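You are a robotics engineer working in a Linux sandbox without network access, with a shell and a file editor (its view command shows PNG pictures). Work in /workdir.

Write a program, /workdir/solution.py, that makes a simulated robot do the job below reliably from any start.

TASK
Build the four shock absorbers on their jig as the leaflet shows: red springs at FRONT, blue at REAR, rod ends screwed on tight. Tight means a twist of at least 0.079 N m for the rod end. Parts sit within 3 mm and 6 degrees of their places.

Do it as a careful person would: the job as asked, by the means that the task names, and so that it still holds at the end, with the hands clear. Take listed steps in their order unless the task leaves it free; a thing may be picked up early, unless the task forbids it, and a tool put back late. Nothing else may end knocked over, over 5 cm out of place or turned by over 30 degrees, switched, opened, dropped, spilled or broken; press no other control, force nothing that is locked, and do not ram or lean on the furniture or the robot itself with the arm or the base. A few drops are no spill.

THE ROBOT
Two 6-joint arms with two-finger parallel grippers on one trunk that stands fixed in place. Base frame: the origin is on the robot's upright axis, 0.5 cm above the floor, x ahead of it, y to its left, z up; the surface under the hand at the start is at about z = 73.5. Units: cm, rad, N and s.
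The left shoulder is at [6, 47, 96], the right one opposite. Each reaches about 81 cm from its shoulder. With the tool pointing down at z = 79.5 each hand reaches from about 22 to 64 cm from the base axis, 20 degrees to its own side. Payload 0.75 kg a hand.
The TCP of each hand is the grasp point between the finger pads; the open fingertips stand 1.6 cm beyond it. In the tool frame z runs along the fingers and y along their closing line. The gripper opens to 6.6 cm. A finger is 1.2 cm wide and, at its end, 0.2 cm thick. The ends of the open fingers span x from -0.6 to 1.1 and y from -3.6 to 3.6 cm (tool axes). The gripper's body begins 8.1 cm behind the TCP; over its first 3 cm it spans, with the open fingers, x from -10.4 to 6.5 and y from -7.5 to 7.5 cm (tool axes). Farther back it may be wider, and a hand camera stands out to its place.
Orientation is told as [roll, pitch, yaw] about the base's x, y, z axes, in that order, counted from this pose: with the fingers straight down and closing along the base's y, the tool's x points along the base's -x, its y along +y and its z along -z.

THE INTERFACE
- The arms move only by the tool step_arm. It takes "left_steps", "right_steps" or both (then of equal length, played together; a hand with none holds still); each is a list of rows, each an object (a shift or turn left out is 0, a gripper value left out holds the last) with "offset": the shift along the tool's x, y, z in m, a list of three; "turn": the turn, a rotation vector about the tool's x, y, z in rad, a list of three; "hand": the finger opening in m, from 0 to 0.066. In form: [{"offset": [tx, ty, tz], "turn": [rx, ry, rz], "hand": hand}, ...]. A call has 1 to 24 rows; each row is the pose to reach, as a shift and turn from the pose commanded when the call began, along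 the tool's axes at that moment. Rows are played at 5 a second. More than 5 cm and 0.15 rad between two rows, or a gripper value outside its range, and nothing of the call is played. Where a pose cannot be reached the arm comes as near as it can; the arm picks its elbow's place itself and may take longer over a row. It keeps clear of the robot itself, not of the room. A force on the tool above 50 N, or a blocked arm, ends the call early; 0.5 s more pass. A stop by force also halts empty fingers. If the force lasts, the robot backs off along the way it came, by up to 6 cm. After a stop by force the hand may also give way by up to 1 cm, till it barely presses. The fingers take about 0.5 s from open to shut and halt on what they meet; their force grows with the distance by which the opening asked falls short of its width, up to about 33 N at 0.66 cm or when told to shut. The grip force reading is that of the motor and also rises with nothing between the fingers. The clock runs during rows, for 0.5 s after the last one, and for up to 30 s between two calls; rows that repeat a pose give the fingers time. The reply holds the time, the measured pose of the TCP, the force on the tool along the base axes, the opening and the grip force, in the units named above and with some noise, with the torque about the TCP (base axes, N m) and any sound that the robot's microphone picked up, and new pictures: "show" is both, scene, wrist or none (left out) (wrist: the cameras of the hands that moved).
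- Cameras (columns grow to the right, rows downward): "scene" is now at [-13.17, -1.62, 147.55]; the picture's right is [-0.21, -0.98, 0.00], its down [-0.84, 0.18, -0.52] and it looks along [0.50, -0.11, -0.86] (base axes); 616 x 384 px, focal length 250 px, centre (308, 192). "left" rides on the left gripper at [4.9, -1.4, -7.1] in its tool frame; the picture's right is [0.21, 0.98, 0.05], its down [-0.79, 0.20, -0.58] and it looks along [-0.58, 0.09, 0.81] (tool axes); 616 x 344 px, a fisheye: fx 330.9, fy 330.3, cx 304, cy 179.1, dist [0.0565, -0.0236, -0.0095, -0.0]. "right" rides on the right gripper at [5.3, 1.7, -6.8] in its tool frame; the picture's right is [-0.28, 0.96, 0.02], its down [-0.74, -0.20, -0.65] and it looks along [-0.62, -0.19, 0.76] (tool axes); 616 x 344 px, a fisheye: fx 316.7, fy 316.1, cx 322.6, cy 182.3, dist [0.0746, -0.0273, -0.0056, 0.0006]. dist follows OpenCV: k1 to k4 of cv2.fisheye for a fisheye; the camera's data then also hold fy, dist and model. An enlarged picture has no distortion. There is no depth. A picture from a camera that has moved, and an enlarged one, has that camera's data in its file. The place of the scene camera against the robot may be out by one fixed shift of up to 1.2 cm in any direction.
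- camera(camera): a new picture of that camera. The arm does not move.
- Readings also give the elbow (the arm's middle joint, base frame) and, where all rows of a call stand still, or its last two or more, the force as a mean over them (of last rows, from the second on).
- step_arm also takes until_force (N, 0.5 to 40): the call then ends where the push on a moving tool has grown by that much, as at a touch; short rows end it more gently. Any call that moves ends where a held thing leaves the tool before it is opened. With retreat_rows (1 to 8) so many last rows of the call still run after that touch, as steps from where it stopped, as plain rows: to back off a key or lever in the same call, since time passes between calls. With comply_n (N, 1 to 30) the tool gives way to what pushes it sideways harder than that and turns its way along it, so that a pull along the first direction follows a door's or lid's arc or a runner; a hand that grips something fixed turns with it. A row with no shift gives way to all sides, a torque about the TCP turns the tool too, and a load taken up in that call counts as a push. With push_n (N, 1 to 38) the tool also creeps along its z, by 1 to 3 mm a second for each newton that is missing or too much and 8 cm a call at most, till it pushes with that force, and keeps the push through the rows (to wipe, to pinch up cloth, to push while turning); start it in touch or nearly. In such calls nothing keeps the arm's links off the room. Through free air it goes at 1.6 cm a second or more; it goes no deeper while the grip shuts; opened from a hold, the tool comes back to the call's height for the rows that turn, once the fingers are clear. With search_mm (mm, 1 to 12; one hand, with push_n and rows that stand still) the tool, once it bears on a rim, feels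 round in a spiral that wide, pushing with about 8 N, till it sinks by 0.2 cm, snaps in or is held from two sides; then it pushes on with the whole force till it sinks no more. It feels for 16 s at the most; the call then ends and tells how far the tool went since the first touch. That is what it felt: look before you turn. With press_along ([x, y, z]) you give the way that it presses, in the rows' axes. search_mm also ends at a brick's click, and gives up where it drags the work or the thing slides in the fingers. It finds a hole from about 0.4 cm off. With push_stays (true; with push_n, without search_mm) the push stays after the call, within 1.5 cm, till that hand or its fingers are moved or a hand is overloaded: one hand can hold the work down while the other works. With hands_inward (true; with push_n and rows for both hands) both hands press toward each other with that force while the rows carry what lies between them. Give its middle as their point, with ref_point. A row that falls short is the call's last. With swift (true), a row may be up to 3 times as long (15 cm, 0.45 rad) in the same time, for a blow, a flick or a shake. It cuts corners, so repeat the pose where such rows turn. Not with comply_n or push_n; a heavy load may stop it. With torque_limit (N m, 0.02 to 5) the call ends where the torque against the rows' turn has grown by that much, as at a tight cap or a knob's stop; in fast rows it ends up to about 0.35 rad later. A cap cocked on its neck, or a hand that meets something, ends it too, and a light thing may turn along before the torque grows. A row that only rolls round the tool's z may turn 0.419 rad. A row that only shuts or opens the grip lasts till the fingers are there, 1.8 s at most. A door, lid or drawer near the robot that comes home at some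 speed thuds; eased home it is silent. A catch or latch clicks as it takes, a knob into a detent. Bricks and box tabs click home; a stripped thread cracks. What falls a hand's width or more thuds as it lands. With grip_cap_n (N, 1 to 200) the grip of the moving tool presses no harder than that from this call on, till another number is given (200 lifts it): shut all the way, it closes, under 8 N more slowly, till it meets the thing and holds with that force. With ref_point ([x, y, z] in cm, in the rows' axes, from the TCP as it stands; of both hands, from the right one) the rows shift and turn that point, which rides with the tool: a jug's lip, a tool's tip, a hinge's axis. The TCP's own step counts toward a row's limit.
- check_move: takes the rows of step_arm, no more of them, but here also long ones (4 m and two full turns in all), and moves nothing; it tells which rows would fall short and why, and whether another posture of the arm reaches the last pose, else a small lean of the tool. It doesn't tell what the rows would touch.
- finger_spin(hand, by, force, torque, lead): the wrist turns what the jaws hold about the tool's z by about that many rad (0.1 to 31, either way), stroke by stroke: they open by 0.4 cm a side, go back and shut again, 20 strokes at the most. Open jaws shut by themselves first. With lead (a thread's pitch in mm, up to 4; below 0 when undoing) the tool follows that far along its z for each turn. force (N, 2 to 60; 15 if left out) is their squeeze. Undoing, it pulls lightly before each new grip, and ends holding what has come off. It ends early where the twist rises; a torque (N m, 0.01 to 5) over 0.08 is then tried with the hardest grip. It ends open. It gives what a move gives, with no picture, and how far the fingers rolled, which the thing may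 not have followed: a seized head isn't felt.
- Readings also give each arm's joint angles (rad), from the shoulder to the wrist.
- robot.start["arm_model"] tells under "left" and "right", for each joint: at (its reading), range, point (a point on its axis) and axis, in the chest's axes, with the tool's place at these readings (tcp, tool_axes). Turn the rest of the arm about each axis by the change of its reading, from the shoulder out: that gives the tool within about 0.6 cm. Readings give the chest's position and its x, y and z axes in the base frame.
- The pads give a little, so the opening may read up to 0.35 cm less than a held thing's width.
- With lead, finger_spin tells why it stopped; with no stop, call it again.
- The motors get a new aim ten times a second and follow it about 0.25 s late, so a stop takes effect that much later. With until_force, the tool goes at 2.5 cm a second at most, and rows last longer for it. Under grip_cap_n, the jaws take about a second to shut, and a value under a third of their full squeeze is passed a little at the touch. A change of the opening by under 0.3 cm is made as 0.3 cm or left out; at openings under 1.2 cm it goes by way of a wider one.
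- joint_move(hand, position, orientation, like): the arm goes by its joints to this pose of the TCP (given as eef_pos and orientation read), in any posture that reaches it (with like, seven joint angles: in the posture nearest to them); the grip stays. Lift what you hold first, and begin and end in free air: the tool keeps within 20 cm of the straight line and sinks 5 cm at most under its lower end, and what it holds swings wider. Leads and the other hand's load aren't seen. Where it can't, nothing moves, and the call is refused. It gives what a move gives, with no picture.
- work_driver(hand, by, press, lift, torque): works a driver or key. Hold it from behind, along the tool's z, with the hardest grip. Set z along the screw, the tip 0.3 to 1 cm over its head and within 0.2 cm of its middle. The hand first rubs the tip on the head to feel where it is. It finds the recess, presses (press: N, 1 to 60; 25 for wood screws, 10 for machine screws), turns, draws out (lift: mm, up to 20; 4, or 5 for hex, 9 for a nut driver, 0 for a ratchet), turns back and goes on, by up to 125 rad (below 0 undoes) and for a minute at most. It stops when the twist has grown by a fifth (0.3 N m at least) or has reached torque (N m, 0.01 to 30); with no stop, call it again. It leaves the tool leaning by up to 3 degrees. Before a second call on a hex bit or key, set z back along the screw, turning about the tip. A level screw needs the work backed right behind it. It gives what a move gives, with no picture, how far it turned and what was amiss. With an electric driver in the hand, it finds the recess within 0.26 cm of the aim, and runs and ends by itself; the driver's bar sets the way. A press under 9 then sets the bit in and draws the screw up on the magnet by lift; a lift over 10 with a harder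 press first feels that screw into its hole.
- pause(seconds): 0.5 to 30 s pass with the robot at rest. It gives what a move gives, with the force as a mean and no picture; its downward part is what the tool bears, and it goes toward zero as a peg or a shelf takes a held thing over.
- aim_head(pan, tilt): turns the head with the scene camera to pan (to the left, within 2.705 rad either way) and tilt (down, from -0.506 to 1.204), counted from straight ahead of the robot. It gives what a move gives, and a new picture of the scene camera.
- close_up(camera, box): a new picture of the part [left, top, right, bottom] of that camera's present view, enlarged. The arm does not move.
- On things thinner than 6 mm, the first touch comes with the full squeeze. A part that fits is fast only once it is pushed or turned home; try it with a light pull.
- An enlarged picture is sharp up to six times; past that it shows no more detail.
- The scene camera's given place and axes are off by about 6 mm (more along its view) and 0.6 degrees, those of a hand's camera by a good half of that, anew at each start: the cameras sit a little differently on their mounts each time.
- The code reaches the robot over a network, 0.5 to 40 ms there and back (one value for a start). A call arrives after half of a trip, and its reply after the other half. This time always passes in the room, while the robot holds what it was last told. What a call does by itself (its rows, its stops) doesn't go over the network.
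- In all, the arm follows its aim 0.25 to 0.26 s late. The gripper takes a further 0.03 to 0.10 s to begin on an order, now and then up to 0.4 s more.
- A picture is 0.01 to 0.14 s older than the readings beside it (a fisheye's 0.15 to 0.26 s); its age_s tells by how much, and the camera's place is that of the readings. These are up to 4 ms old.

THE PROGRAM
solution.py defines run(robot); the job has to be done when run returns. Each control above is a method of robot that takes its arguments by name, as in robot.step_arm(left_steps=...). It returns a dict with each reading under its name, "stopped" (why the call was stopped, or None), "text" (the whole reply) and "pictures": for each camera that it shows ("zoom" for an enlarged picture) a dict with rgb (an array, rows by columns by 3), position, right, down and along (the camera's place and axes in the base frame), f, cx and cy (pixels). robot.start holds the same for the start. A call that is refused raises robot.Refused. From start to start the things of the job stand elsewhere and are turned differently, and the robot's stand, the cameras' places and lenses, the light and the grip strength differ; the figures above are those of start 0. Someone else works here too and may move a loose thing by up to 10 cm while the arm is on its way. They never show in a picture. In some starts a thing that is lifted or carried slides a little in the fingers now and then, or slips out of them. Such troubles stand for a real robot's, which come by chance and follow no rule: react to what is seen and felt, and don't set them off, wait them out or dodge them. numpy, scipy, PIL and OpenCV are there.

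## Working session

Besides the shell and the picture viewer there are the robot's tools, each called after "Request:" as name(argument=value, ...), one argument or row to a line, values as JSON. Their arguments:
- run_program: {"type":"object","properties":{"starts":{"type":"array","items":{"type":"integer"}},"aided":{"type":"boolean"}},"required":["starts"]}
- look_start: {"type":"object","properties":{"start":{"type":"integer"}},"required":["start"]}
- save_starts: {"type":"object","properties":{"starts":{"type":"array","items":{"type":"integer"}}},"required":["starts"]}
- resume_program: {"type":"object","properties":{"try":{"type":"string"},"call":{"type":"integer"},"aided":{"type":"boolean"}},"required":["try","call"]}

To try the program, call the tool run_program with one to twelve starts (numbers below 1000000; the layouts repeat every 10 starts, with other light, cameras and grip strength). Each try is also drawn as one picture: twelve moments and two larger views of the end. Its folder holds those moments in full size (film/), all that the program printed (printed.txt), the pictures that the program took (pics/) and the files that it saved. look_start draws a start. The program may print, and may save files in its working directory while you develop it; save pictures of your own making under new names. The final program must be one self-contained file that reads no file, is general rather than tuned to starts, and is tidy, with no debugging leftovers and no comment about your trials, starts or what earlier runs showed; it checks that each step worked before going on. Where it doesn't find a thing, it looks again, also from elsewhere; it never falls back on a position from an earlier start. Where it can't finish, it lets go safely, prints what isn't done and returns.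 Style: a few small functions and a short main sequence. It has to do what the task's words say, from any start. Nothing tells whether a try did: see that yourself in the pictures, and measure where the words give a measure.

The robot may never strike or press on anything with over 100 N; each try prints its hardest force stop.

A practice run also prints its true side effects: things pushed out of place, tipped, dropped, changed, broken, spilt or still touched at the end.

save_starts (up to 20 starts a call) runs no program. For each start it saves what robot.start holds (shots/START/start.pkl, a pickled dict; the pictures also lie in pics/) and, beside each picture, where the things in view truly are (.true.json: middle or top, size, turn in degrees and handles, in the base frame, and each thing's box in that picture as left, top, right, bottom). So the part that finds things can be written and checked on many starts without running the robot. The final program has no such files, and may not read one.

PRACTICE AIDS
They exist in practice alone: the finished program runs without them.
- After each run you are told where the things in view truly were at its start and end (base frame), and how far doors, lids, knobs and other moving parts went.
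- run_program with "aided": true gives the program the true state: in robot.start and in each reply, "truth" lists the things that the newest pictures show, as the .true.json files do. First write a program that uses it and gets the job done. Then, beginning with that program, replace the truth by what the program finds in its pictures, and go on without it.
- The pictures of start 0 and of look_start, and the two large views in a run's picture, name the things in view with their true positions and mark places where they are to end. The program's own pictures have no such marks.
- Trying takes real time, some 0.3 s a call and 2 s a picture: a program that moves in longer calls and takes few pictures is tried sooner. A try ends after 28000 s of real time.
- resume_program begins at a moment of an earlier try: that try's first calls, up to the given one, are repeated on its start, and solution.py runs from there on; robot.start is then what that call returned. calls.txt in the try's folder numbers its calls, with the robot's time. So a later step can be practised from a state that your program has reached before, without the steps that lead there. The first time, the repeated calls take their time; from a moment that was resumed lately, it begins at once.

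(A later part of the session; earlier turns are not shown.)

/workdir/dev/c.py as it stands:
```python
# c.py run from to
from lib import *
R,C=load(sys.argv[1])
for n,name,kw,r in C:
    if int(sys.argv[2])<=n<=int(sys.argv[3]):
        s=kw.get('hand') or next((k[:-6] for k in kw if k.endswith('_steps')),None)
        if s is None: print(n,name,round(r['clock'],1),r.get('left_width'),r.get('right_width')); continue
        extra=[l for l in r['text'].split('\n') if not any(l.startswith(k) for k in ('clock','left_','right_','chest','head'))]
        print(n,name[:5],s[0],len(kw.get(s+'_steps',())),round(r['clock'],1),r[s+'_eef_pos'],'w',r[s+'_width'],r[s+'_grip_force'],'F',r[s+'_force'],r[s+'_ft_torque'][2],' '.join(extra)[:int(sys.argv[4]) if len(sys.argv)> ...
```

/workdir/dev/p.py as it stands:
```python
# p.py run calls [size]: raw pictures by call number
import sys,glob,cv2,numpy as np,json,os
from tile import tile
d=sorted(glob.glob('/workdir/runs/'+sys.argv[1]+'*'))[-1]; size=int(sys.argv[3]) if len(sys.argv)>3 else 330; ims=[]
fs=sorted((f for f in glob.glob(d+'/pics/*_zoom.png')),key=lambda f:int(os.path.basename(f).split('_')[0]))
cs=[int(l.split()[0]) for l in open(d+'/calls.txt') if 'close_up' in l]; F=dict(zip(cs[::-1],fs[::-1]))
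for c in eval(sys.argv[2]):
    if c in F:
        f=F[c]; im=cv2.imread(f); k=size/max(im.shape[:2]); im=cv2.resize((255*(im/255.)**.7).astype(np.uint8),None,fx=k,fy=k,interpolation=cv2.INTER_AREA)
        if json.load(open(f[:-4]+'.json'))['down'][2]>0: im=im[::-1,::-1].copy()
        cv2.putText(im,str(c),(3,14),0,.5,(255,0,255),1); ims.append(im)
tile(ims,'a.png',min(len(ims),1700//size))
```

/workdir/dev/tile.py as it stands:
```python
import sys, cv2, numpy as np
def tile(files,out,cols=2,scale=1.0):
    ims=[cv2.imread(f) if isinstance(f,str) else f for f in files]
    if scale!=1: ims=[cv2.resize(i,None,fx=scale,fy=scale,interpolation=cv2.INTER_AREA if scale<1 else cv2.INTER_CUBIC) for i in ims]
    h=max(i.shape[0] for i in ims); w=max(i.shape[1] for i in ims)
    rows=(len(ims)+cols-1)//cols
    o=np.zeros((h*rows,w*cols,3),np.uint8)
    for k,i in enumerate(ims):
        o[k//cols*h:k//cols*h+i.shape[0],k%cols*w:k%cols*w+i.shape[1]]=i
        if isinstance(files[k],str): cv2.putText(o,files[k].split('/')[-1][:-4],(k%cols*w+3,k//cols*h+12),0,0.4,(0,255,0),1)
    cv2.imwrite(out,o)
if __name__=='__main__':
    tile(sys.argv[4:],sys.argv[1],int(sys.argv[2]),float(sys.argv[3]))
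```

Request:
run_program(
  starts=[7,17,47,57,67,11,61,12,52],
  aided=true,
)

```text
start 7: the program ran to its end; ended at 944 s after 730 calls; force stops 1, the hardest at 50 N; side effects: sk damper0 is still touched; picture: runs/053_start7/film.png
truly, at the start (base frame, cm): damper middle [40.0, 5.2, 79.7], turned -71.0 degrees; preload collar middle [37.0, -11.8, 73.8], turned 58.0 degrees; red coil spring middle [58.3, -0.3, 76.4], turned 148.0 degrees; yellow spring cup middle [61.7, -40.2, 73.9], turned -128.0 degrees; damper middle [46.5, 7.4, 79.7], turned -27.0 degrees; preload collar middle [43.1, -31.7, 73.8], turned 159.0 degrees; red coil spring middle [46.8, 14.7, 76.4], turned 34.0 degrees; yellow spring cup middle [49.9, -64.7, 73.9], turned -145.0 degrees; damper middle [42.2, -1.3, 79.7], turned 2.0 degrees; preload collar middle [62.0, -33.0, 73.8], turned -102.0 degrees; blue coil spring middle [68.3, -21.7, 76.4], turned -41.0 degrees; yellow spring cup middle [31.2, -60.0, 73.9], turned 104.0 degrees; damper middle [48.7, 1.0, 79.7], turned 127.0 degrees; preload collar middle [63.3, -48.8, 73.8], turned 46.0 degrees; blue coil spring middle [63.0, -2.8, 76.4], turned 64.0 degrees; yellow spring cup middle [64.0, -24.3, 73.9], turned -87.0 degrees
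truly, at the end (base frame, cm): damper middle [32.8, -1.9, 92.2], turned -75.0 degrees; preload collar middle [52.3, -33.8, 77.1], turned 149.0 degrees; red coil spring middle [58.3, -0.3, 76.4], turned 148.0 degrees; yellow spring cup middle [61.7, -40.2, 73.9], turned -128.0 degrees; damper middle [46.5, 7.5, 79.7], turned -26.0 degrees; preload collar middle [51.7, -26.7, 77.3], turned -107.0 degrees; red coil spring middle [46.8, 14.7, 76.4], turned 34.0 degrees; yellow spring cup middle [49.9, -64.7, 73.9], turned -145.0 degrees; damper middle [51.4, -27.0, 80.1], turned -87.0 degrees; yellow spring cup middle [31.2, -60.0, 73.9], turned 104.0 degrees; damper middle [52.3, -33.8, 79.9], turned 92.0 degrees; preload collar middle [28.5, -0.1, 73.8], turned 119.0 degrees; blue coil spring middle [63.0, -2.8, 76.4], turned 64.0 degrees; yellow spring cup middle [64.0, -24.3, 73.9], turned -87.0 degrees; rod end middle [48.3, -39.9, 74.9], turned -137.0 degrees; rod end middle [47.5, -43.3, 74.9], turned 81.0 degrees
! cover 3 0.18 [-1.7, 0.3, 10.2] 3.08 @ 178 ready collar 3
! [(0.6, 0.62, -8.0), (0.2, 0.29, 3.5), (-0.2, -0.13, 5.3), (-0.5, -0.1, 7.9), (-0.8, -0.1, 10.5), (-1.1, -0.08, 12.8)] @ 186 ready collar 3
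Setback: the right arm was stopped: stopped in row 2 (right hand): the held thing left the tool; the commanded @ 213 ready collar 3
! cover 2 0.02 [-10.4, -3.7, 5.6] 3.0 @ 257 ready collar 2
! [(0.6, 0.67, -6.4), (0.2, 0.22, 4.0), (-0.2, 0.03, 4.9), (-0.5, -0.11, 7.1), (-0.8, -0.12, 8.8), (-1.1, -0.13, 13.7)] @ 265 ready collar 2
Setback: the right arm was stopped: stopped in row 1 (right hand): the force on the tool passed its limit at 5 @ 406 ready collar 2
Setback: the collar does not show over its place @ 458 ready collar 2
Setback: the right arm finds no free way @ 517 ready damper 2
Setback: the right arm finds no free way @ 519 ready damper 2
Setback: the right arm finds no free way @ 558 ready damper 2
Setback: the right arm finds no free way @ 560 ready damper 2
Setback: the right arm finds no free way @ 562 ready damper 2
Setback: the right arm finds no free way @ 605 ready damper 2
Setback: the right arm finds no free way @ 607 ready damper 2
Setback: there is no place for the damper @ 611 ready damper 2
Setback: there is no place for the damper @ 613 ready damper 2
Setback: the right arm finds no free way @ 613 ready damper 2
Setback: the right arm finds no free way @ 615 ready damper 2
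Setback: the right arm finds no free way @ 655 ready damper 2
Setback: the right arm finds no free way @ 657 ready damper 2
Setback: the right arm finds no free way @ 659 ready damper 2
Setback: the right arm finds no free way @ 702 ready damper 2
Setback: the right arm finds no free way @ 704 ready damper 2
Setback: there is no place for the damper @ 708 ready damper 2
Setback: there is no place for the damper @ 710 ready damper 2
Setback: there is no place for the damper @ 712 ready damper 2
Setback: there is no place for the damper @ 714 ready damper 2
Not done: shock absorber 3 from the front, from its damper on. @ 714 ready damper 2
! done @ 714 ready damper 2
real time 1041 cpu 135 sim 944 @ 714 ready damper 2

start 17: the program ran to its end; ended at 755 s after 562 calls; force stops 0; side effects: none; picture: runs/053_start17/film.png
truly, at the start (base frame, cm): damper middle [40.0, 5.2, 79.7], turned -71.0 degrees; preload collar middle [37.0, -11.8, 73.8], turned 58.0 degrees; red coil spring middle [58.3, -0.3, 76.4], turned 148.0 degrees; yellow spring cup middle [61.7, -40.2, 73.9], turned -128.0 degrees; damper middle [46.5, 7.4, 79.7], turned -27.0 degrees; preload collar middle [43.1, -31.7, 73.8], turned 159.0 degrees; red coil spring middle [46.8, 14.7, 76.4], turned 34.0 degrees; yellow spring cup middle [49.9, -64.7, 73.9], turned -145.0 degrees; damper middle [42.2, -1.3, 79.7], turned 2.0 degrees; preload collar middle [62.0, -33.0, 73.8], turned -102.0 degrees; blue coil spring middle [68.3, -21.7, 76.4], turned -41.0 degrees; yellow spring cup middle [31.2, -60.0, 73.9], turned 104.0 degrees; damper middle [48.7, 1.0, 79.7], turned 127.0 degrees; preload collar middle [63.3, -48.8, 73.8], turned 46.0 degrees; blue coil spring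 middle [63.0, -2.8, 76.4], turned 64.0 degrees; yellow spring cup middle [64.0, -24.3, 73.9], turned -87.0 degrees
truly, at the end (base frame, cm): damper middle [40.0, 5.2, 79.7], turned -71.0 degrees; preload collar middle [52.4, -33.8, 77.1], turned 167.0 degrees; red coil spring middle [58.3, -0.3, 76.4], turned 148.0 degrees; yellow spring cup middle [61.7, -40.2, 73.9], turned -128.0 degrees; damper middle [46.5, 7.4, 79.7], turned -27.0 degrees; preload collar middle [52.1, -26.4, 77.1], turned -102.0 degrees; red coil spring middle [46.8, 14.7, 76.4], turned 34.0 degrees; yellow spring cup middle [49.9, -64.7, 73.9], turned -145.0 degrees; damper middle [52.1, -26.4, 79.9], turned 92.0 degrees; preload collar middle [62.0, -33.0, 73.8], turned -102.0 degrees; blue coil spring middle [68.3, -21.7, 76.4], turned -41.0 degrees; yellow spring cup middle [31.2, -60.0, 73.9], turned 104.0 degrees; damper middle [52.3, -33.8, 79.9], turned 92.0 degrees; preload collar middle [63.3, -48.8, 73.8], turned 46.0 degrees; blue coil spring middle [63.0, -2.8, 76.4], turned 64.0 degrees; yellow spring cup middle [64.0, -24.3, 73.9], turned -87.0 degrees
! cover 3 0.27 [-4.9, -1.6, 9.2] 3.0 @ 177 ready collar 3
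! [(0.6, 0.79, -5.7), (0.2, 0.21, 2.5), (-0.2, 0.0, 4.7), (-0.5, -0.06, 7.5), (-0.8, -0.03, 11.8), (-1.1, -0.06, 13.1)] @ 185 ready collar 3
! fine 3 @ 348 ready collar 3
! cover 2 0.28 [-12.9, -4.6, 8.6] 3.03 @ 381 ready collar 2
! [(0.6, 0.61, -6.2), (0.2, 0.35, 3.6), (-0.2, 0.05, 8.0), (-0.5, -0.06, 6.1), (-0.8, -0.07, 9.3), (-1.1, -0.05, 11.1)] @ 389 ready collar 2
! fine 2 @ 552 ready collar 2
! done @ 562 ready collar 2
real time 947 cpu 72 sim 755 @ 562 ready collar 2

start 47: the program ran to its end; ended at 741 s after 574 calls; force stops 0; side effects: none; picture: runs/053_start47/film.png
truly, at the start (base frame, cm): damper middle [40.0, 5.2, 79.7], turned -71.0 degrees; preload collar middle [37.0, -11.8, 73.8], turned 58.0 degrees; red coil spring middle [58.3, -0.2, 76.4], turned 148.0 degrees; yellow spring cup middle [61.7, -40.2, 73.9], turned -128.0 degrees; damper middle [46.5, 7.5, 79.7], turned -27.0 degrees; preload collar middle [43.1, -31.7, 73.8], turned 159.0 degrees; red coil spring middle [46.8, 14.7, 76.4], turned 34.0 degrees; yellow spring cup middle [49.9, -64.7, 73.9], turned -145.0 degrees; damper middle [42.2, -1.2, 79.7], turned 2.0 degrees; preload collar middle [62.0, -33.0, 73.8], turned -102.0 degrees; blue coil spring middle [68.3, -21.7, 76.4], turned -41.0 degrees; yellow spring cup middle [31.2, -60.0, 73.9], turned 104.0 degrees; damper middle [48.7, 1.0, 79.7], turned 127.0 degrees; preload collar middle [63.4, -48.8, 73.8], turned 46.0 degrees; blue coil spring middle [63.0, -2.8, 76.4], turned 64.0 degrees; yellow spring cup middle [64.0, -24.3, 73.9], turned -87.0 degrees
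truly, at the end (base frame, cm): damper middle [40.0, 5.2, 79.7], turned -71.0 degrees; preload collar middle [52.4, -33.9, 77.1], turned -13.0 degrees; red coil spring middle [58.3, -0.2, 76.4], turned 148.0 degrees; yellow spring cup middle [61.7, -40.2, 73.9], turned -128.0 degrees; damper middle [46.5, 7.5, 79.7], turned -27.0 degrees; preload collar middle [51.9, -26.3, 77.1], turned 107.0 degrees; red coil spring middle [46.8, 14.7, 76.4], turned 34.0 degrees; yellow spring cup middle [49.9, -64.7, 73.9], turned -145.0 degrees; damper middle [52.0, -26.3, 79.9], turned -88.0 degrees; preload collar middle [62.0, -33.0, 73.8], turned -102.0 degrees; blue coil spring middle [68.3, -21.7, 76.4], turned -41.0 degrees; yellow spring cup middle [31.2, -60.0, 73.9], turned 104.0 degrees; damper middle [52.3, -33.9, 79.9], turned 92.0 degrees; preload collar middle [63.4, -48.8, 73.8], turned 46.0 degrees; blue coil spring middle [63.0, -2.8, 76.4], turned 64.0 degrees; yellow spring cup middle [64.0, -24.3, 73.9], turned -87.0 degrees
! cover 3 0.14 [0.3, 1.3, 12.2] 3.0 @ 188 ready collar 3
! [(0.6, 0.62, -5.2), (0.2, 0.16, 3.5), (-0.2, -0.13, 4.4), (-0.5, -0.13, 6.8), (-0.8, -0.12, 9.5), (-1.1, -0.12, 15.2)] @ 196 ready collar 3
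! fine 3 @ 359 ready collar 3
! cover 2 -0.11 [-12.5, -5.8, 5.6] 3.0 @ 393 ready collar 2
! [(0.6, 0.55, -6.2), (0.2, 0.02, 4.7), (-0.2, -0.11, 5.9), (-0.5, -0.11, 9.4), (-0.8, -0.1, 9.6), (-1.1, -0.09, 11.2)] @ 401 ready collar 2
! fine 2 @ 564 ready collar 2
! done @ 574 ready collar 2
real time 928 cpu 73 sim 741 @ 574 ready collar 2

start 57: the program ran to its end; ended at 726 s after 563 calls; force stops 0; side effects: none; picture: runs/053_start57/film.png
truly, at the start (base frame, cm): damper middle [40.0, 5.2, 79.7], turned -71.0 degrees; preload collar middle [37.0, -11.8, 73.8], turned 58.0 degrees; red coil spring middle [58.3, -0.3, 76.4], turned 148.0 degrees; yellow spring cup middle [61.7, -40.2, 73.9], turned -128.0 degrees; damper middle [46.5, 7.4, 79.7], turned -27.0 degrees; preload collar middle [43.1, -31.7, 73.8], turned 159.0 degrees; red coil spring middle [46.8, 14.7, 76.4], turned 34.0 degrees; yellow spring cup middle [49.9, -64.7, 73.9], turned -145.0 degrees; damper middle [42.2, -1.3, 79.7], turned 2.0 degrees; preload collar middle [62.0, -33.0, 73.8], turned -102.0 degrees; blue coil spring middle [68.3, -21.7, 76.4], turned -41.0 degrees; yellow spring cup middle [31.2, -60.0, 73.9], turned 104.0 degrees; damper middle [48.7, 1.0, 79.7], turned 127.0 degrees; preload collar middle [63.3, -48.8, 73.8], turned 46.0 degrees; blue coil spring middle [63.0, -2.8, 76.4], turned 64.0 degrees; yellow spring cup middle [64.0, -24.3, 73.9], turned -87.0 degrees
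truly, at the end (base frame, cm): damper middle [40.0, 5.2, 79.7], turned -71.0 degrees; preload collar middle [52.4, -33.8, 77.1], turned 167.0 degrees; red coil spring middle [58.3, -0.3, 76.4], turned 148.0 degrees; yellow spring cup middle [61.7, -40.2, 73.9], turned -128.0 degrees; damper middle [46.5, 7.5, 79.7], turned -27.0 degrees; preload collar middle [52.0, -26.4, 77.1], turned 137.0 degrees; red coil spring middle [46.8, 14.7, 76.4], turned 34.0 degrees; yellow spring cup middle [49.9, -64.7, 73.9], turned -145.0 degrees; damper middle [52.0, -26.4, 79.9], turned -88.0 degrees; preload collar middle [62.0, -33.0, 73.8], turned -102.0 degrees; blue coil spring middle [68.3, -21.7, 76.4], turned -41.0 degrees; yellow spring cup middle [31.2, -60.0, 73.9], turned 104.0 degrees; damper middle [52.3, -33.8, 79.9], turned 92.0 degrees; preload collar middle [63.3, -48.8, 73.8], turned 46.0 degrees; blue coil spring middle [63.0, -2.8, 76.4], turned 64.0 degrees; yellow spring cup middle [64.0, -24.3, 73.9], turned -87.0 degrees
! cover 3 0.24 [-7.1, -2.2, 7.2] 2.97 @ 179 ready collar 3
! [(0.6, 0.75, -5.2), (0.2, 0.47, 4.3), (-0.2, 0.16, 3.8), (-0.5, -0.09, 7.4), (-0.8, -0.09, 8.7), (-1.1, -0.03, 11.5)] @ 187 ready collar 3
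! fine 3 @ 350 ready collar 3
! cover 2 0.02 [-0.9, -0.2, 5.0] 3.0 @ 382 ready collar 2
! [(0.6, 0.61, -6.3), (0.2, 0.31, 3.4), (-0.2, -0.08, 5.3), (-0.5, -0.06, 5.0), (-0.8, -0.07, 9.7), (-1.1, -0.08, 11.3)] @ 390 ready collar 2
! fine 2 @ 553 ready collar 2
! done @ 563 ready collar 2
real time 916 cpu 70 sim 726 @ 563 ready collar 2

start 67: the program ran to its end; ended at 720 s after 563 calls; force stops 0; side effects: none; picture: runs/053_start67/film.png
truly, at the start (base frame, cm): damper middle [40.0, 5.2, 79.7], turned -71.0 degrees; preload collar middle [37.0, -11.8, 73.8], turned 58.0 degrees; red coil spring middle [58.3, -0.3, 76.4], turned 148.0 degrees; yellow spring cup middle [61.7, -40.2, 73.9], turned -128.0 degrees; damper middle [46.5, 7.4, 79.7], turned -27.0 degrees; preload collar middle [43.1, -31.7, 73.8], turned 159.0 degrees; red coil spring middle [46.8, 14.7, 76.4], turned 34.0 degrees; yellow spring cup middle [49.9, -64.7, 73.9], turned -145.0 degrees; damper middle [42.2, -1.3, 79.7], turned 2.0 degrees; preload collar middle [62.0, -33.0, 73.8], turned -102.0 degrees; blue coil spring middle [68.3, -21.7, 76.4], turned -41.0 degrees; yellow spring cup middle [31.2, -60.0, 73.9], turned 104.0 degrees; damper middle [48.7, 1.0, 79.7], turned 127.0 degrees; preload collar middle [63.3, -48.8, 73.8], turned 46.0 degrees; blue coil spring middle [63.0, -2.8, 76.4], turned 64.0 degrees; yellow spring cup middle [64.0, -24.3, 73.9], turned -87.0 degrees
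truly, at the end (base frame, cm): damper middle [40.0, 5.2, 79.7], turned -71.0 degrees; preload collar middle [52.4, -33.9, 77.1], turned 145.0 degrees; red coil spring middle [58.3, -0.3, 76.4], turned 148.0 degrees; yellow spring cup middle [61.7, -40.2, 73.9], turned -128.0 degrees; damper middle [46.5, 7.5, 79.7], turned -27.0 degrees; preload collar middle [52.0, -26.4, 77.1], turned 77.0 degrees; red coil spring middle [46.8, 14.7, 76.4], turned 34.0 degrees; yellow spring cup middle [49.9, -64.7, 73.9], turned -145.0 degrees; damper middle [52.0, -26.4, 79.9], turned -88.0 degrees; preload collar middle [62.0, -33.0, 73.8], turned -102.0 degrees; blue coil spring middle [68.3, -21.7, 76.4], turned -41.0 degrees; yellow spring cup middle [31.2, -60.0, 73.9], turned 104.0 degrees; damper middle [52.3, -33.8, 79.9], turned 92.0 degrees; preload collar middle [63.3, -48.8, 73.8], turned 46.0 degrees; blue coil spring middle [63.0, -2.8, 76.4], turned 64.0 degrees; yellow spring cup middle [64.0, -24.3, 73.9], turned -87.0 degrees
! cover 3 0.06 [-0.9, -0.7, 6.7] 3.09 @ 176 ready collar 3
! [(0.6, 0.74, -5.9), (0.2, 0.23, 2.9), (-0.2, -0.05, 6.2), (-0.5, -0.06, 8.2), (-0.8, -0.05, 11.0), (-1.1, -0.07, 12.5)] @ 184 ready collar 3
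! fine 3 @ 347 ready collar 3
! cover 2 -0.06 [4.7, 2.5, 9.1] 2.98 @ 382 ready collar 2
! [(0.6, 0.68, -5.7), (0.2, 0.17, 3.8), (-0.2, -0.06, 6.9), (-0.5, -0.03, 9.9), (-0.8, -0.04, 14.1), (-1.1, -0.04, 15.3)] @ 390 ready collar 2
! fine 2 @ 553 ready collar 2
! done @ 563 ready collar 2
real time 920 cpu 76 sim 720 @ 563 ready collar 2

start 11: the program ran to its end; ended at 322 s after 252 calls; force stops 0; side effects: none; picture: runs/053_start11/film.png
truly, at the start (base frame, cm): damper middle [36.8, 17.1, 80.7], turned -158.0 degrees; preload collar middle [64.7, 6.8, 75.3], turned 127.0 degrees; red coil spring middle [56.0, 15.3, 77.7], turned -48.0 degrees; damper middle [43.0, 17.9, 80.7], turned -122.0 degrees; preload collar middle [66.4, -24.6, 75.3], turned 149.0 degrees; red coil spring middle [62.2, 1.8, 77.7], turned -42.0 degrees; yellow spring cup middle [56.8, -37.3, 75.4], turned -12.0 degrees; damper middle [37.6, 10.9, 80.7], turned -22.0 degrees; preload collar middle [52.6, -41.0, 75.3], turned -19.0 degrees; blue coil spring middle [50.9, 28.7, 77.7], turned -145.0 degrees; yellow spring cup middle [72.1, -21.2, 75.4], turned -157.0 degrees; damper middle [43.8, 11.7, 80.7], turned 143.0 degrees; preload collar middle [65.0, -7.9, 75.3], turned -88.0 degrees; blue coil spring middle [52.3, 24.6, 77.7], turned -109.0 degrees; yellow spring cup middle [42.5, -10.2, 75.4], turned -178.0 degrees; rod end middle [51.3, -23.0, 75.5], turned 9.0 degrees
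truly, at the end (base frame, cm): damper middle [36.8, 17.1, 80.7], turned -158.0 degrees; preload collar middle [64.7, 6.8, 75.3], turned 127.0 degrees; red coil spring middle [56.0, 15.3, 77.7], turned -48.0 degrees; yellow spring cup middle [63.9, -39.0, 75.4], turned 142.0 degrees; damper middle [43.0, 17.9, 80.7], turned -122.0 degrees; preload collar middle [53.6, -10.2, 78.3], turned -134.0 degrees; red coil spring middle [62.2, 1.8, 77.7], turned -42.0 degrees; yellow spring cup middle [56.8, -37.3, 75.4], turned -12.0 degrees; damper middle [53.6, -10.2, 80.9], turned -88.0 degrees; preload collar middle [53.9, -17.1, 78.3], turned 109.0 degrees; blue coil spring middle [50.9, 28.7, 77.7], turned -145.0 degrees; damper middle [53.9, -17.1, 80.9], turned 92.0 degrees; blue coil spring middle [52.3, 24.6, 77.7], turned -109.0 degrees; yellow spring cup middle [42.5, -10.2, 75.4], turned -178.0 degrees; rod end middle [51.3, -23.0, 75.5], turned 9.0 degrees; rod end middle [39.0, -24.8, 77.0], turned -91.0 degrees
Setback: the right arm was stopped: stopped in row 10 (right hand): the held thing left the tool; the commande @ 186 ready collar 3
! pinched 2 @ 239 ready collar 2
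! done @ 252 ready collar 2
real time 463 cpu 78 sim 322 @ 252 ready collar 2

start 61: the program ran to its end; ended at 306 s after 244 calls; force stops 0; side effects: none; picture: runs/053_start61/film.png
truly, at the start (base frame, cm): damper middle [36.8, 17.1, 80.7], turned -158.0 degrees; red coil spring middle [56.0, 15.3, 77.7], turned -48.0 degrees; yellow spring cup middle [63.9, -39.0, 75.4], turned 142.0 degrees; damper middle [43.0, 17.9, 80.7], turned -122.0 degrees; preload collar middle [66.4, -24.6, 75.3], turned 149.0 degrees; red coil spring middle [62.2, 1.8, 77.7], turned -42.0 degrees; yellow spring cup middle [56.8, -37.3, 75.4], turned -12.0 degrees; damper middle [37.6, 10.9, 80.7], turned -22.0 degrees; preload collar middle [52.6, -41.0, 75.3], turned -19.0 degrees; blue coil spring middle [50.9, 28.7, 77.7], turned -145.0 degrees; yellow spring cup middle [72.1, -21.2, 75.4], turned -157.0 degrees; damper middle [43.8, 11.7, 80.7], turned 143.0 degrees; preload collar middle [65.0, -7.9, 75.3], turned -88.0 degrees; blue coil spring middle [52.3, 24.6, 77.7], turned -109.0 degrees; yellow spring cup middle [42.5, -10.2, 75.4], turned -178.0 degrees; rod end middle [51.3, -23.8, 75.3], turned -56.0 degrees
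truly, at the end (base frame, cm): damper middle [36.7, 17.1, 80.7], turned -158.0 degrees; preload collar middle [64.7, 6.8, 75.3], turned 127.0 degrees; red coil spring middle [56.0, 15.3, 77.7], turned -48.0 degrees; yellow spring cup middle [63.9, -39.0, 75.4], turned 142.0 degrees; damper middle [43.0, 17.9, 80.7], turned -122.0 degrees; preload collar middle [53.7, -10.2, 78.3], turned 166.0 degrees; red coil spring middle [62.2, 1.8, 77.7], turned -42.0 degrees; yellow spring cup middle [56.8, -37.3, 75.4], turned -12.0 degrees; damper middle [53.6, -10.2, 80.9], turned -88.0 degrees; preload collar middle [53.9, -17.0, 78.3], turned -134.0 degrees; blue coil spring middle [50.9, 28.7, 77.7], turned -145.0 degrees; damper middle [53.9, -17.0, 80.9], turned 92.0 degrees; preload collar middle [65.0, -7.9, 75.3], turned -88.0 degrees; blue coil spring middle [52.3, 24.6, 77.7], turned -109.0 degrees; yellow spring cup middle [42.5, -10.2, 75.4], turned -178.0 degrees; rod end middle [51.3, -23.8, 75.3], turned -56.0 degrees
Setback: the right arm was stopped: stopped in row 10 (right hand): the held thing left the tool; the commande @ 180 ready collar 3
! pinched 2 @ 231 ready collar 2
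! done @ 244 ready collar 2
real time 415 cpu 73 sim 306 @ 244 ready collar 2

start 12: the program ran to its end; ended at 439 s after 337 calls; force stops 0; side effects: none; picture: runs/053_start12/film.png
truly, at the start (base frame, cm): damper middle [34.8, 21.8, 80.0], turned -41.0 degrees; preload collar middle [55.4, -16.7, 74.7], turned -168.0 degrees; red coil spring middle [46.7, 13.3, 77.1], turned -40.0 degrees; yellow spring cup middle [38.0, -18.3, 74.9], turned 67.0 degrees; damper middle [40.5, 19.9, 80.0], turned 45.0 degrees; preload collar middle [30.2, -30.5, 74.7], turned -161.0 degrees; red coil spring middle [56.4, -4.1, 77.1], turned 115.0 degrees; yellow spring cup middle [56.6, -21.5, 74.9], turned -149.0 degrees; damper middle [32.9, 16.1, 80.0], turned -117.0 degrees; preload collar middle [52.1, -43.7, 74.7], turned -114.0 degrees; blue coil spring middle [60.9, 24.9, 77.1], turned 83.0 degrees; yellow spring cup middle [67.2, -27.7, 74.9], turned 107.0 degrees; damper middle [38.6, 14.2, 80.0], turned 31.0 degrees; preload collar middle [58.4, -49.0, 74.7], turned 88.0 degrees; blue coil spring middle [53.0, 16.7, 77.1], turned -101.0 degrees; yellow spring cup middle [67.0, -35.5, 74.9], turned 114.0 degrees
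truly, at the end (base frame, cm): damper middle [48.0, -18.4, 80.1], turned -93.0 degrees; red coil spring middle [46.7, 13.3, 77.1], turned -40.0 degrees; yellow spring cup middle [38.0, -18.3, 74.9], turned 67.0 degrees; damper middle [40.6, 19.8, 80.0], turned 44.0 degrees; preload collar middle [30.2, -30.5, 74.7], turned -161.0 degrees; red coil spring middle [56.4, -4.1, 77.1], turned 115.0 degrees; yellow spring cup middle [56.6, -21.5, 74.9], turned -149.0 degrees; damper middle [66.9, -32.1, 75.3], turned 18.0 degrees; preload collar middle [48.3, -11.8, 77.6], turned 155.0 degrees; blue coil spring middle [60.9, 24.9, 77.1], turned 83.0 degrees; yellow spring cup middle [67.2, -27.7, 74.9], turned 107.0 degrees; damper middle [48.3, -11.8, 80.1], turned 88.0 degrees; preload collar middle [48.0, -18.4, 77.6], turned 103.0 degrees; blue coil spring middle [53.0, 16.7, 77.1], turned -101.0 degrees; yellow spring cup middle [70.8, -34.3, 74.9], turned 126.0 degrees; rod end middle [39.1, -29.8, 75.4], turned 171.0 degrees
Setback: the damper does not show in its seat @ 149 ready damper 3
Setback: the right arm was stopped: stopped in row 10 (right hand): the held thing left the tool; the commande @ 254 ready collar 3
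! pinched 2 @ 320 ready collar 2
! done @ 334 ready collar 2
real time 578 cpu 118 sim 439 @ 334 ready collar 2

start 52: the program ran to its end; ended at 370 s after 277 calls; force stops 0; side effects: none; picture: runs/053_start52/film.png
truly, at the start (base frame, cm): damper middle [34.8, 21.8, 80.0], turned -41.0 degrees; preload collar middle [55.4, -16.7, 74.7], turned -168.0 degrees; red coil spring middle [46.7, 13.3, 77.1], turned -40.0 degrees; yellow spring cup middle [38.0, -18.3, 74.9], turned 67.0 degrees; damper middle [40.5, 19.9, 80.0], turned 45.0 degrees; preload collar middle [30.2, -30.5, 74.7], turned -161.0 degrees; red coil spring middle [56.4, -4.1, 77.1], turned 115.0 degrees; yellow spring cup middle [56.6, -21.5, 74.9], turned -149.0 degrees; damper middle [32.9, 16.1, 80.0], turned -117.0 degrees; preload collar middle [52.1, -43.7, 74.7], turned -114.0 degrees; blue coil spring middle [60.9, 24.9, 77.1], turned 83.0 degrees; yellow spring cup middle [67.2, -27.7, 74.9], turned 107.0 degrees; damper middle [38.6, 14.2, 80.0], turned 31.0 degrees; preload collar middle [58.4, -49.0, 74.7], turned 88.0 degrees; blue coil spring middle [53.0, 16.7, 77.1], turned -101.0 degrees; yellow spring cup middle [67.0, -35.5, 74.9], turned 114.0 degrees
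truly, at the end (base frame, cm): damper middle [34.8, 21.8, 80.0], turned -42.0 degrees; preload collar middle [55.4, -16.7, 74.7], turned -168.0 degrees; red coil spring middle [46.7, 13.3, 77.1], turned -40.0 degrees; yellow spring cup middle [38.0, -18.3, 74.9], turned 67.0 degrees; damper middle [40.5, 19.9, 80.0], turned 44.0 degrees; preload collar middle [30.2, -30.5, 74.7], turned -161.0 degrees; red coil spring middle [56.4, -4.1, 77.1], turned 115.0 degrees; yellow spring cup middle [56.6, -21.5, 74.9], turned -149.0 degrees; damper middle [48.0, -18.4, 80.1], turned -92.0 degrees; preload collar middle [48.3, -11.8, 77.6], turned 93.0 degrees; blue coil spring middle [60.9, 24.9, 77.1], turned 83.0 degrees; damper middle [48.3, -11.8, 80.1], turned 87.0 degrees; preload collar middle [48.0, -18.4, 77.6], turned 102.0 degrees; blue coil spring middle [53.0, 16.7, 77.1], turned -101.0 degrees; yellow spring cup middle [67.0, -35.5, 74.9], turned 114.0 degrees; rod end middle [39.1, -29.8, 75.4], turned 171.0 degrees
Setback: the right arm was stopped: stopped in row 9 (right hand): the held thing left the tool; the commanded @ 209 ready collar 3
! pinched 2 @ 263 ready collar 2
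! done @ 277 ready collar 2
real time 506 cpu 87 sim 370 @ 277 ready collar 2
```

```bash
cd /workdir/dev; python3 c.py 053_start11 184 189 120; python3 c.py 053_start61 179 181 120;  python3 c.py 053_start52 207 212 120; python3 c.py 053_start12 253 255 100; echo; python3 c.py 053_start7 210 213 100;  python3 c.py 053_start7 403 406 100; echo; ./lg 053_start12 "ready damper 3" 22; python3 c.py 053_start12 136 149 40; python3 p.py 053_start12 'range(134,156)' 280
```

```text
184 step_ r 10 232.1 [53.89, -17.31, 79.84] w 2.68 33.3 F [-7.6, -4.7, 3.0] -0.04 right joints allow a turn about the tool's z of: [1.047, -5.061]
185 step_ r 2 233.2 [54.01, -17.31, 79.83] w 2.75 4.6 F [-5.1, -3.8, 2.6] 0.0 right joints allow a turn about the tool's z of: [1.047, -5.061]
186 step_ r 11 235.6 [53.94, -17.18, 78.05] w 2.47 12.7 F [-9.8, -6.7, 0.0] -0.01 right joints allow a turn about the tool's z of: [1.047, -5.061] stopped in row 10 (right hand): the held thing left the
187 pause 236.6 6.59 2.51
188 pause 237.6 6.59 2.51
189 step_ r 2 238.8 [53.96, -17.14, 78.11] w 3.5 0.1 F [-6.1, -3.7, 0.0] 0.03 right joints allow a turn about the tool's z of: [1.047, -5.061]
179 step_ r 2 222.4 [53.86, -17.54, 79.78] w 2.76 4.1 F [-8.4, -5.8, 1.8] 0.0 right joints allow a turn about the tool's z of: [1.047, -5.061]
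180 step_ r 10 225.2 [53.93, -17.39, 78.1] w 2.5 3.4 F [-14.0, -8.7, -0.4] 0.03 right joints allow a turn about the tool's z of: [1.047, -5.061] stopped in row 10 (right hand): the held thing left the
181 pause 226.3 6.6 2.5
207 step_ r 9 275.0 [48.01, -18.21, 79.45] w 2.56 33.5 F [0.9, 1.1, 3.7] 0.05 right joints allow a turn about the tool's z of: [4.014, -2.094]
208 step_ r 2 275.9 [47.99, -18.25, 79.26] w 2.62 4.7 F [-4.5, -3.9, 2.8] -0.01 right joints allow a turn about the tool's z of: [4.014, -2.094]
209 step_ r 12 278.5 [48.04, -18.23, 77.3] w 2.4 3.7 F [-0.8, -1.5, 2.2] -0.02 right joints allow a turn about the tool's z of: [4.014, -2.094] stopped in row 9 (right hand): the held thing left the 
210 pause 279.5 6.59 2.4
211 pause 280.5 6.59 2.4
212 step_ r 2 281.6 [48.05, -18.23, 77.33] w 3.39 0.1 F [0.1, -0.4, -0.1] 0.01 right joints allow a turn about the tool's z of: [4.014, -2.094]
253 step_ r 2 337.0 [47.91, -18.17, 79.25] w 2.64 4.5 F [-1.6, -1.2, 2.6] 0.06 right joints allow a turn about the tool's z of: [4.014, -2.094]
254 step_ r 12 339.5 [48.0, -18.13, 77.23] w 2.36 2.1 F [-0.2, 0.2, 1.9] 0.02 right joints allow a turn about the tool's z of: [4.014, -2.094] stopped in row 10 (right hand): the
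255 pause 340.5 6.6 2.41

210 step_ r 2 264.3 [52.49, -33.81, 77.55] w 4.41 0.0 F [3.5, 0.9, 5.2] -0.01 right joints allow a turn about the tool's z of: [4.363, -1.571]
212 step_ r 3 265.5 [52.4, -33.85, 77.85] w 4.41 0.1 F [4.8, 2.5, -6.9] 0.06 right joints allow a turn about the tool's z of: [4.363, -1.571]
213 step_ r 2 268.4 [52.37, -33.95, 77.97] w 2.85 3.8 F [5.6, 0.0, 0.9] -0.04 right joints allow a turn about the tool's z of: [4.363, -1.571] stopped in row 2 (right hand): the 
403 step_ r 2 521.5 [52.07, -27.17, 77.54] w 4.37 0.1 F [-7.3, -3.3, 6.2] 0.0 right joints allow a turn about the tool's z of: [1.047, -4.887]
405 step_ r 3 522.7 [52.16, -27.12, 77.73] w 4.37 0.1 F [-0.9, -1.9, -6.3] 0.06 right joints allow a turn about the tool's z of: [1.047, -4.887]
406 step_ r 2 524.2 [52.2, -27.06, 78.06] w 3.0 3.3 F [-5.8, -1.8, 0.9] -0.06 right joints allow a turn about the tool's z of: [1.047, -4.887] stops so far: 1, the hardest at 50 

-- ready damper 3 call 128 t 168
 eye -2.0 0.85 134
 l [-0.32 -0.05 1.41] 0.79 0.67 [-0. 0.] r [-0.17 -0.11 1.35] 0.43 0.32 [-0. 0.] => [-0.27 -0.07 1.39] err [0.16 -0.13 0.13] 137
 l [-0.07 -0.06 0.45] 0.81 0.63 [0. 0.] r [0.08 -0.12 0.39] 0.47 0.3 [0. 0.] => [-0.06 -0.06 0.45] err [0.18 -0.11 0.08] 142
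 peck [-0.1 0.02 -0.95]
 l [-0.22 0.05 -0.94] 0.54 0.62 [1. -0.] r [0.02 -0.03 -1.03] 0.61 0.27 [1. -0.] => [-0.18 0.03 -0.95] err [0.27 -0.13 0.08] 145
 down 0.0 [-0.15 0.06 0.08]
seat damper 3 [-0.1 -0.29 -0.73] 0.15 0.15 149
Setback: the damper does not show in its seat
-- damper 3 try 1 call 149 t 194
seat damper 3 [0.4 -0.51 -0.38] 0.2 0.2 158
seat damper 3 [-0.02 -0.06 -0.63] 0.18 0.18 163
fetch damper 1.24
take right damper [255. 54.] 5.6 [35.44 21.25 79.98] off [0.34 -0.11 -0.06] miss [0.03 0.05 0.04] 1.74 q2 0.58 186
 eye -47.0 0.79 194
 plan right 3 0.12 1.03
-- ready damper 3 call 194 t 263
 eye 0.0 0.86 202
 l [-0.07 -0.21 1.16] 0.82 0.56 [0. -0.] r [-0.18 0. 1.27] 0.69 0.55 [0. -0.] => [-0.19 -0. 1.24] err [0.08 -0.05 0.13] 205
 l [0.15 -0.19 0.27] 0.82 0.52 [-0. -0.] r [0.08 0.03 0.35] 0.66 0.48 [-0. -0.] => [0.04 0.01 0.34] err [0.1 -0.04 0.14] 209
 peck [0.23 0.12 -0.21]
 wiggle [0.05 0.04 -0.8]
138 step_ r 4 182.9 [48.55, -18.58, 81.06] w 1.76 33.7 F [3.1, 0.9, 4.0] 0.21 right joints allow a turn about the tool
139 step_ r 3 184.0 [48.39, -18.67, 80.64] w 1.76 32.7 F [-4.9, -1.3, 2.4] -0.2 right joints allow a turn about the tool
140 step_ r 3 185.1 [48.43, -18.62, 80.95] w 1.76 32.7 F [2.3, 2.2, -7.5] -0.15 right joints allow a turn about the tool
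143 step_ r 8 188.1 [48.42, -18.55, 79.55] w 1.76 33.3 F [-9.2, -3.6, 3.8] 0.05 right joints allow a turn about the tool
146 step_ r 4 191.6 [48.43, -18.52, 79.44] w 1.76 33.1 F [-16.7, -9.5, 9.8] 0.05 right joints allow a turn about the tool
147 step_ r 2 192.7 [48.42, -18.5, 79.06] w 3.16 0.1 F [-12.0, -5.6, 3.9] 0.15 right joints allow a turn about the tool
148 step_ r 6 194.5 [48.7, -20.48, 82.81] w 3.16 0.1 F [11.9, 4.8, -5.5] -0.21 right joints allow a turn about the tool
```

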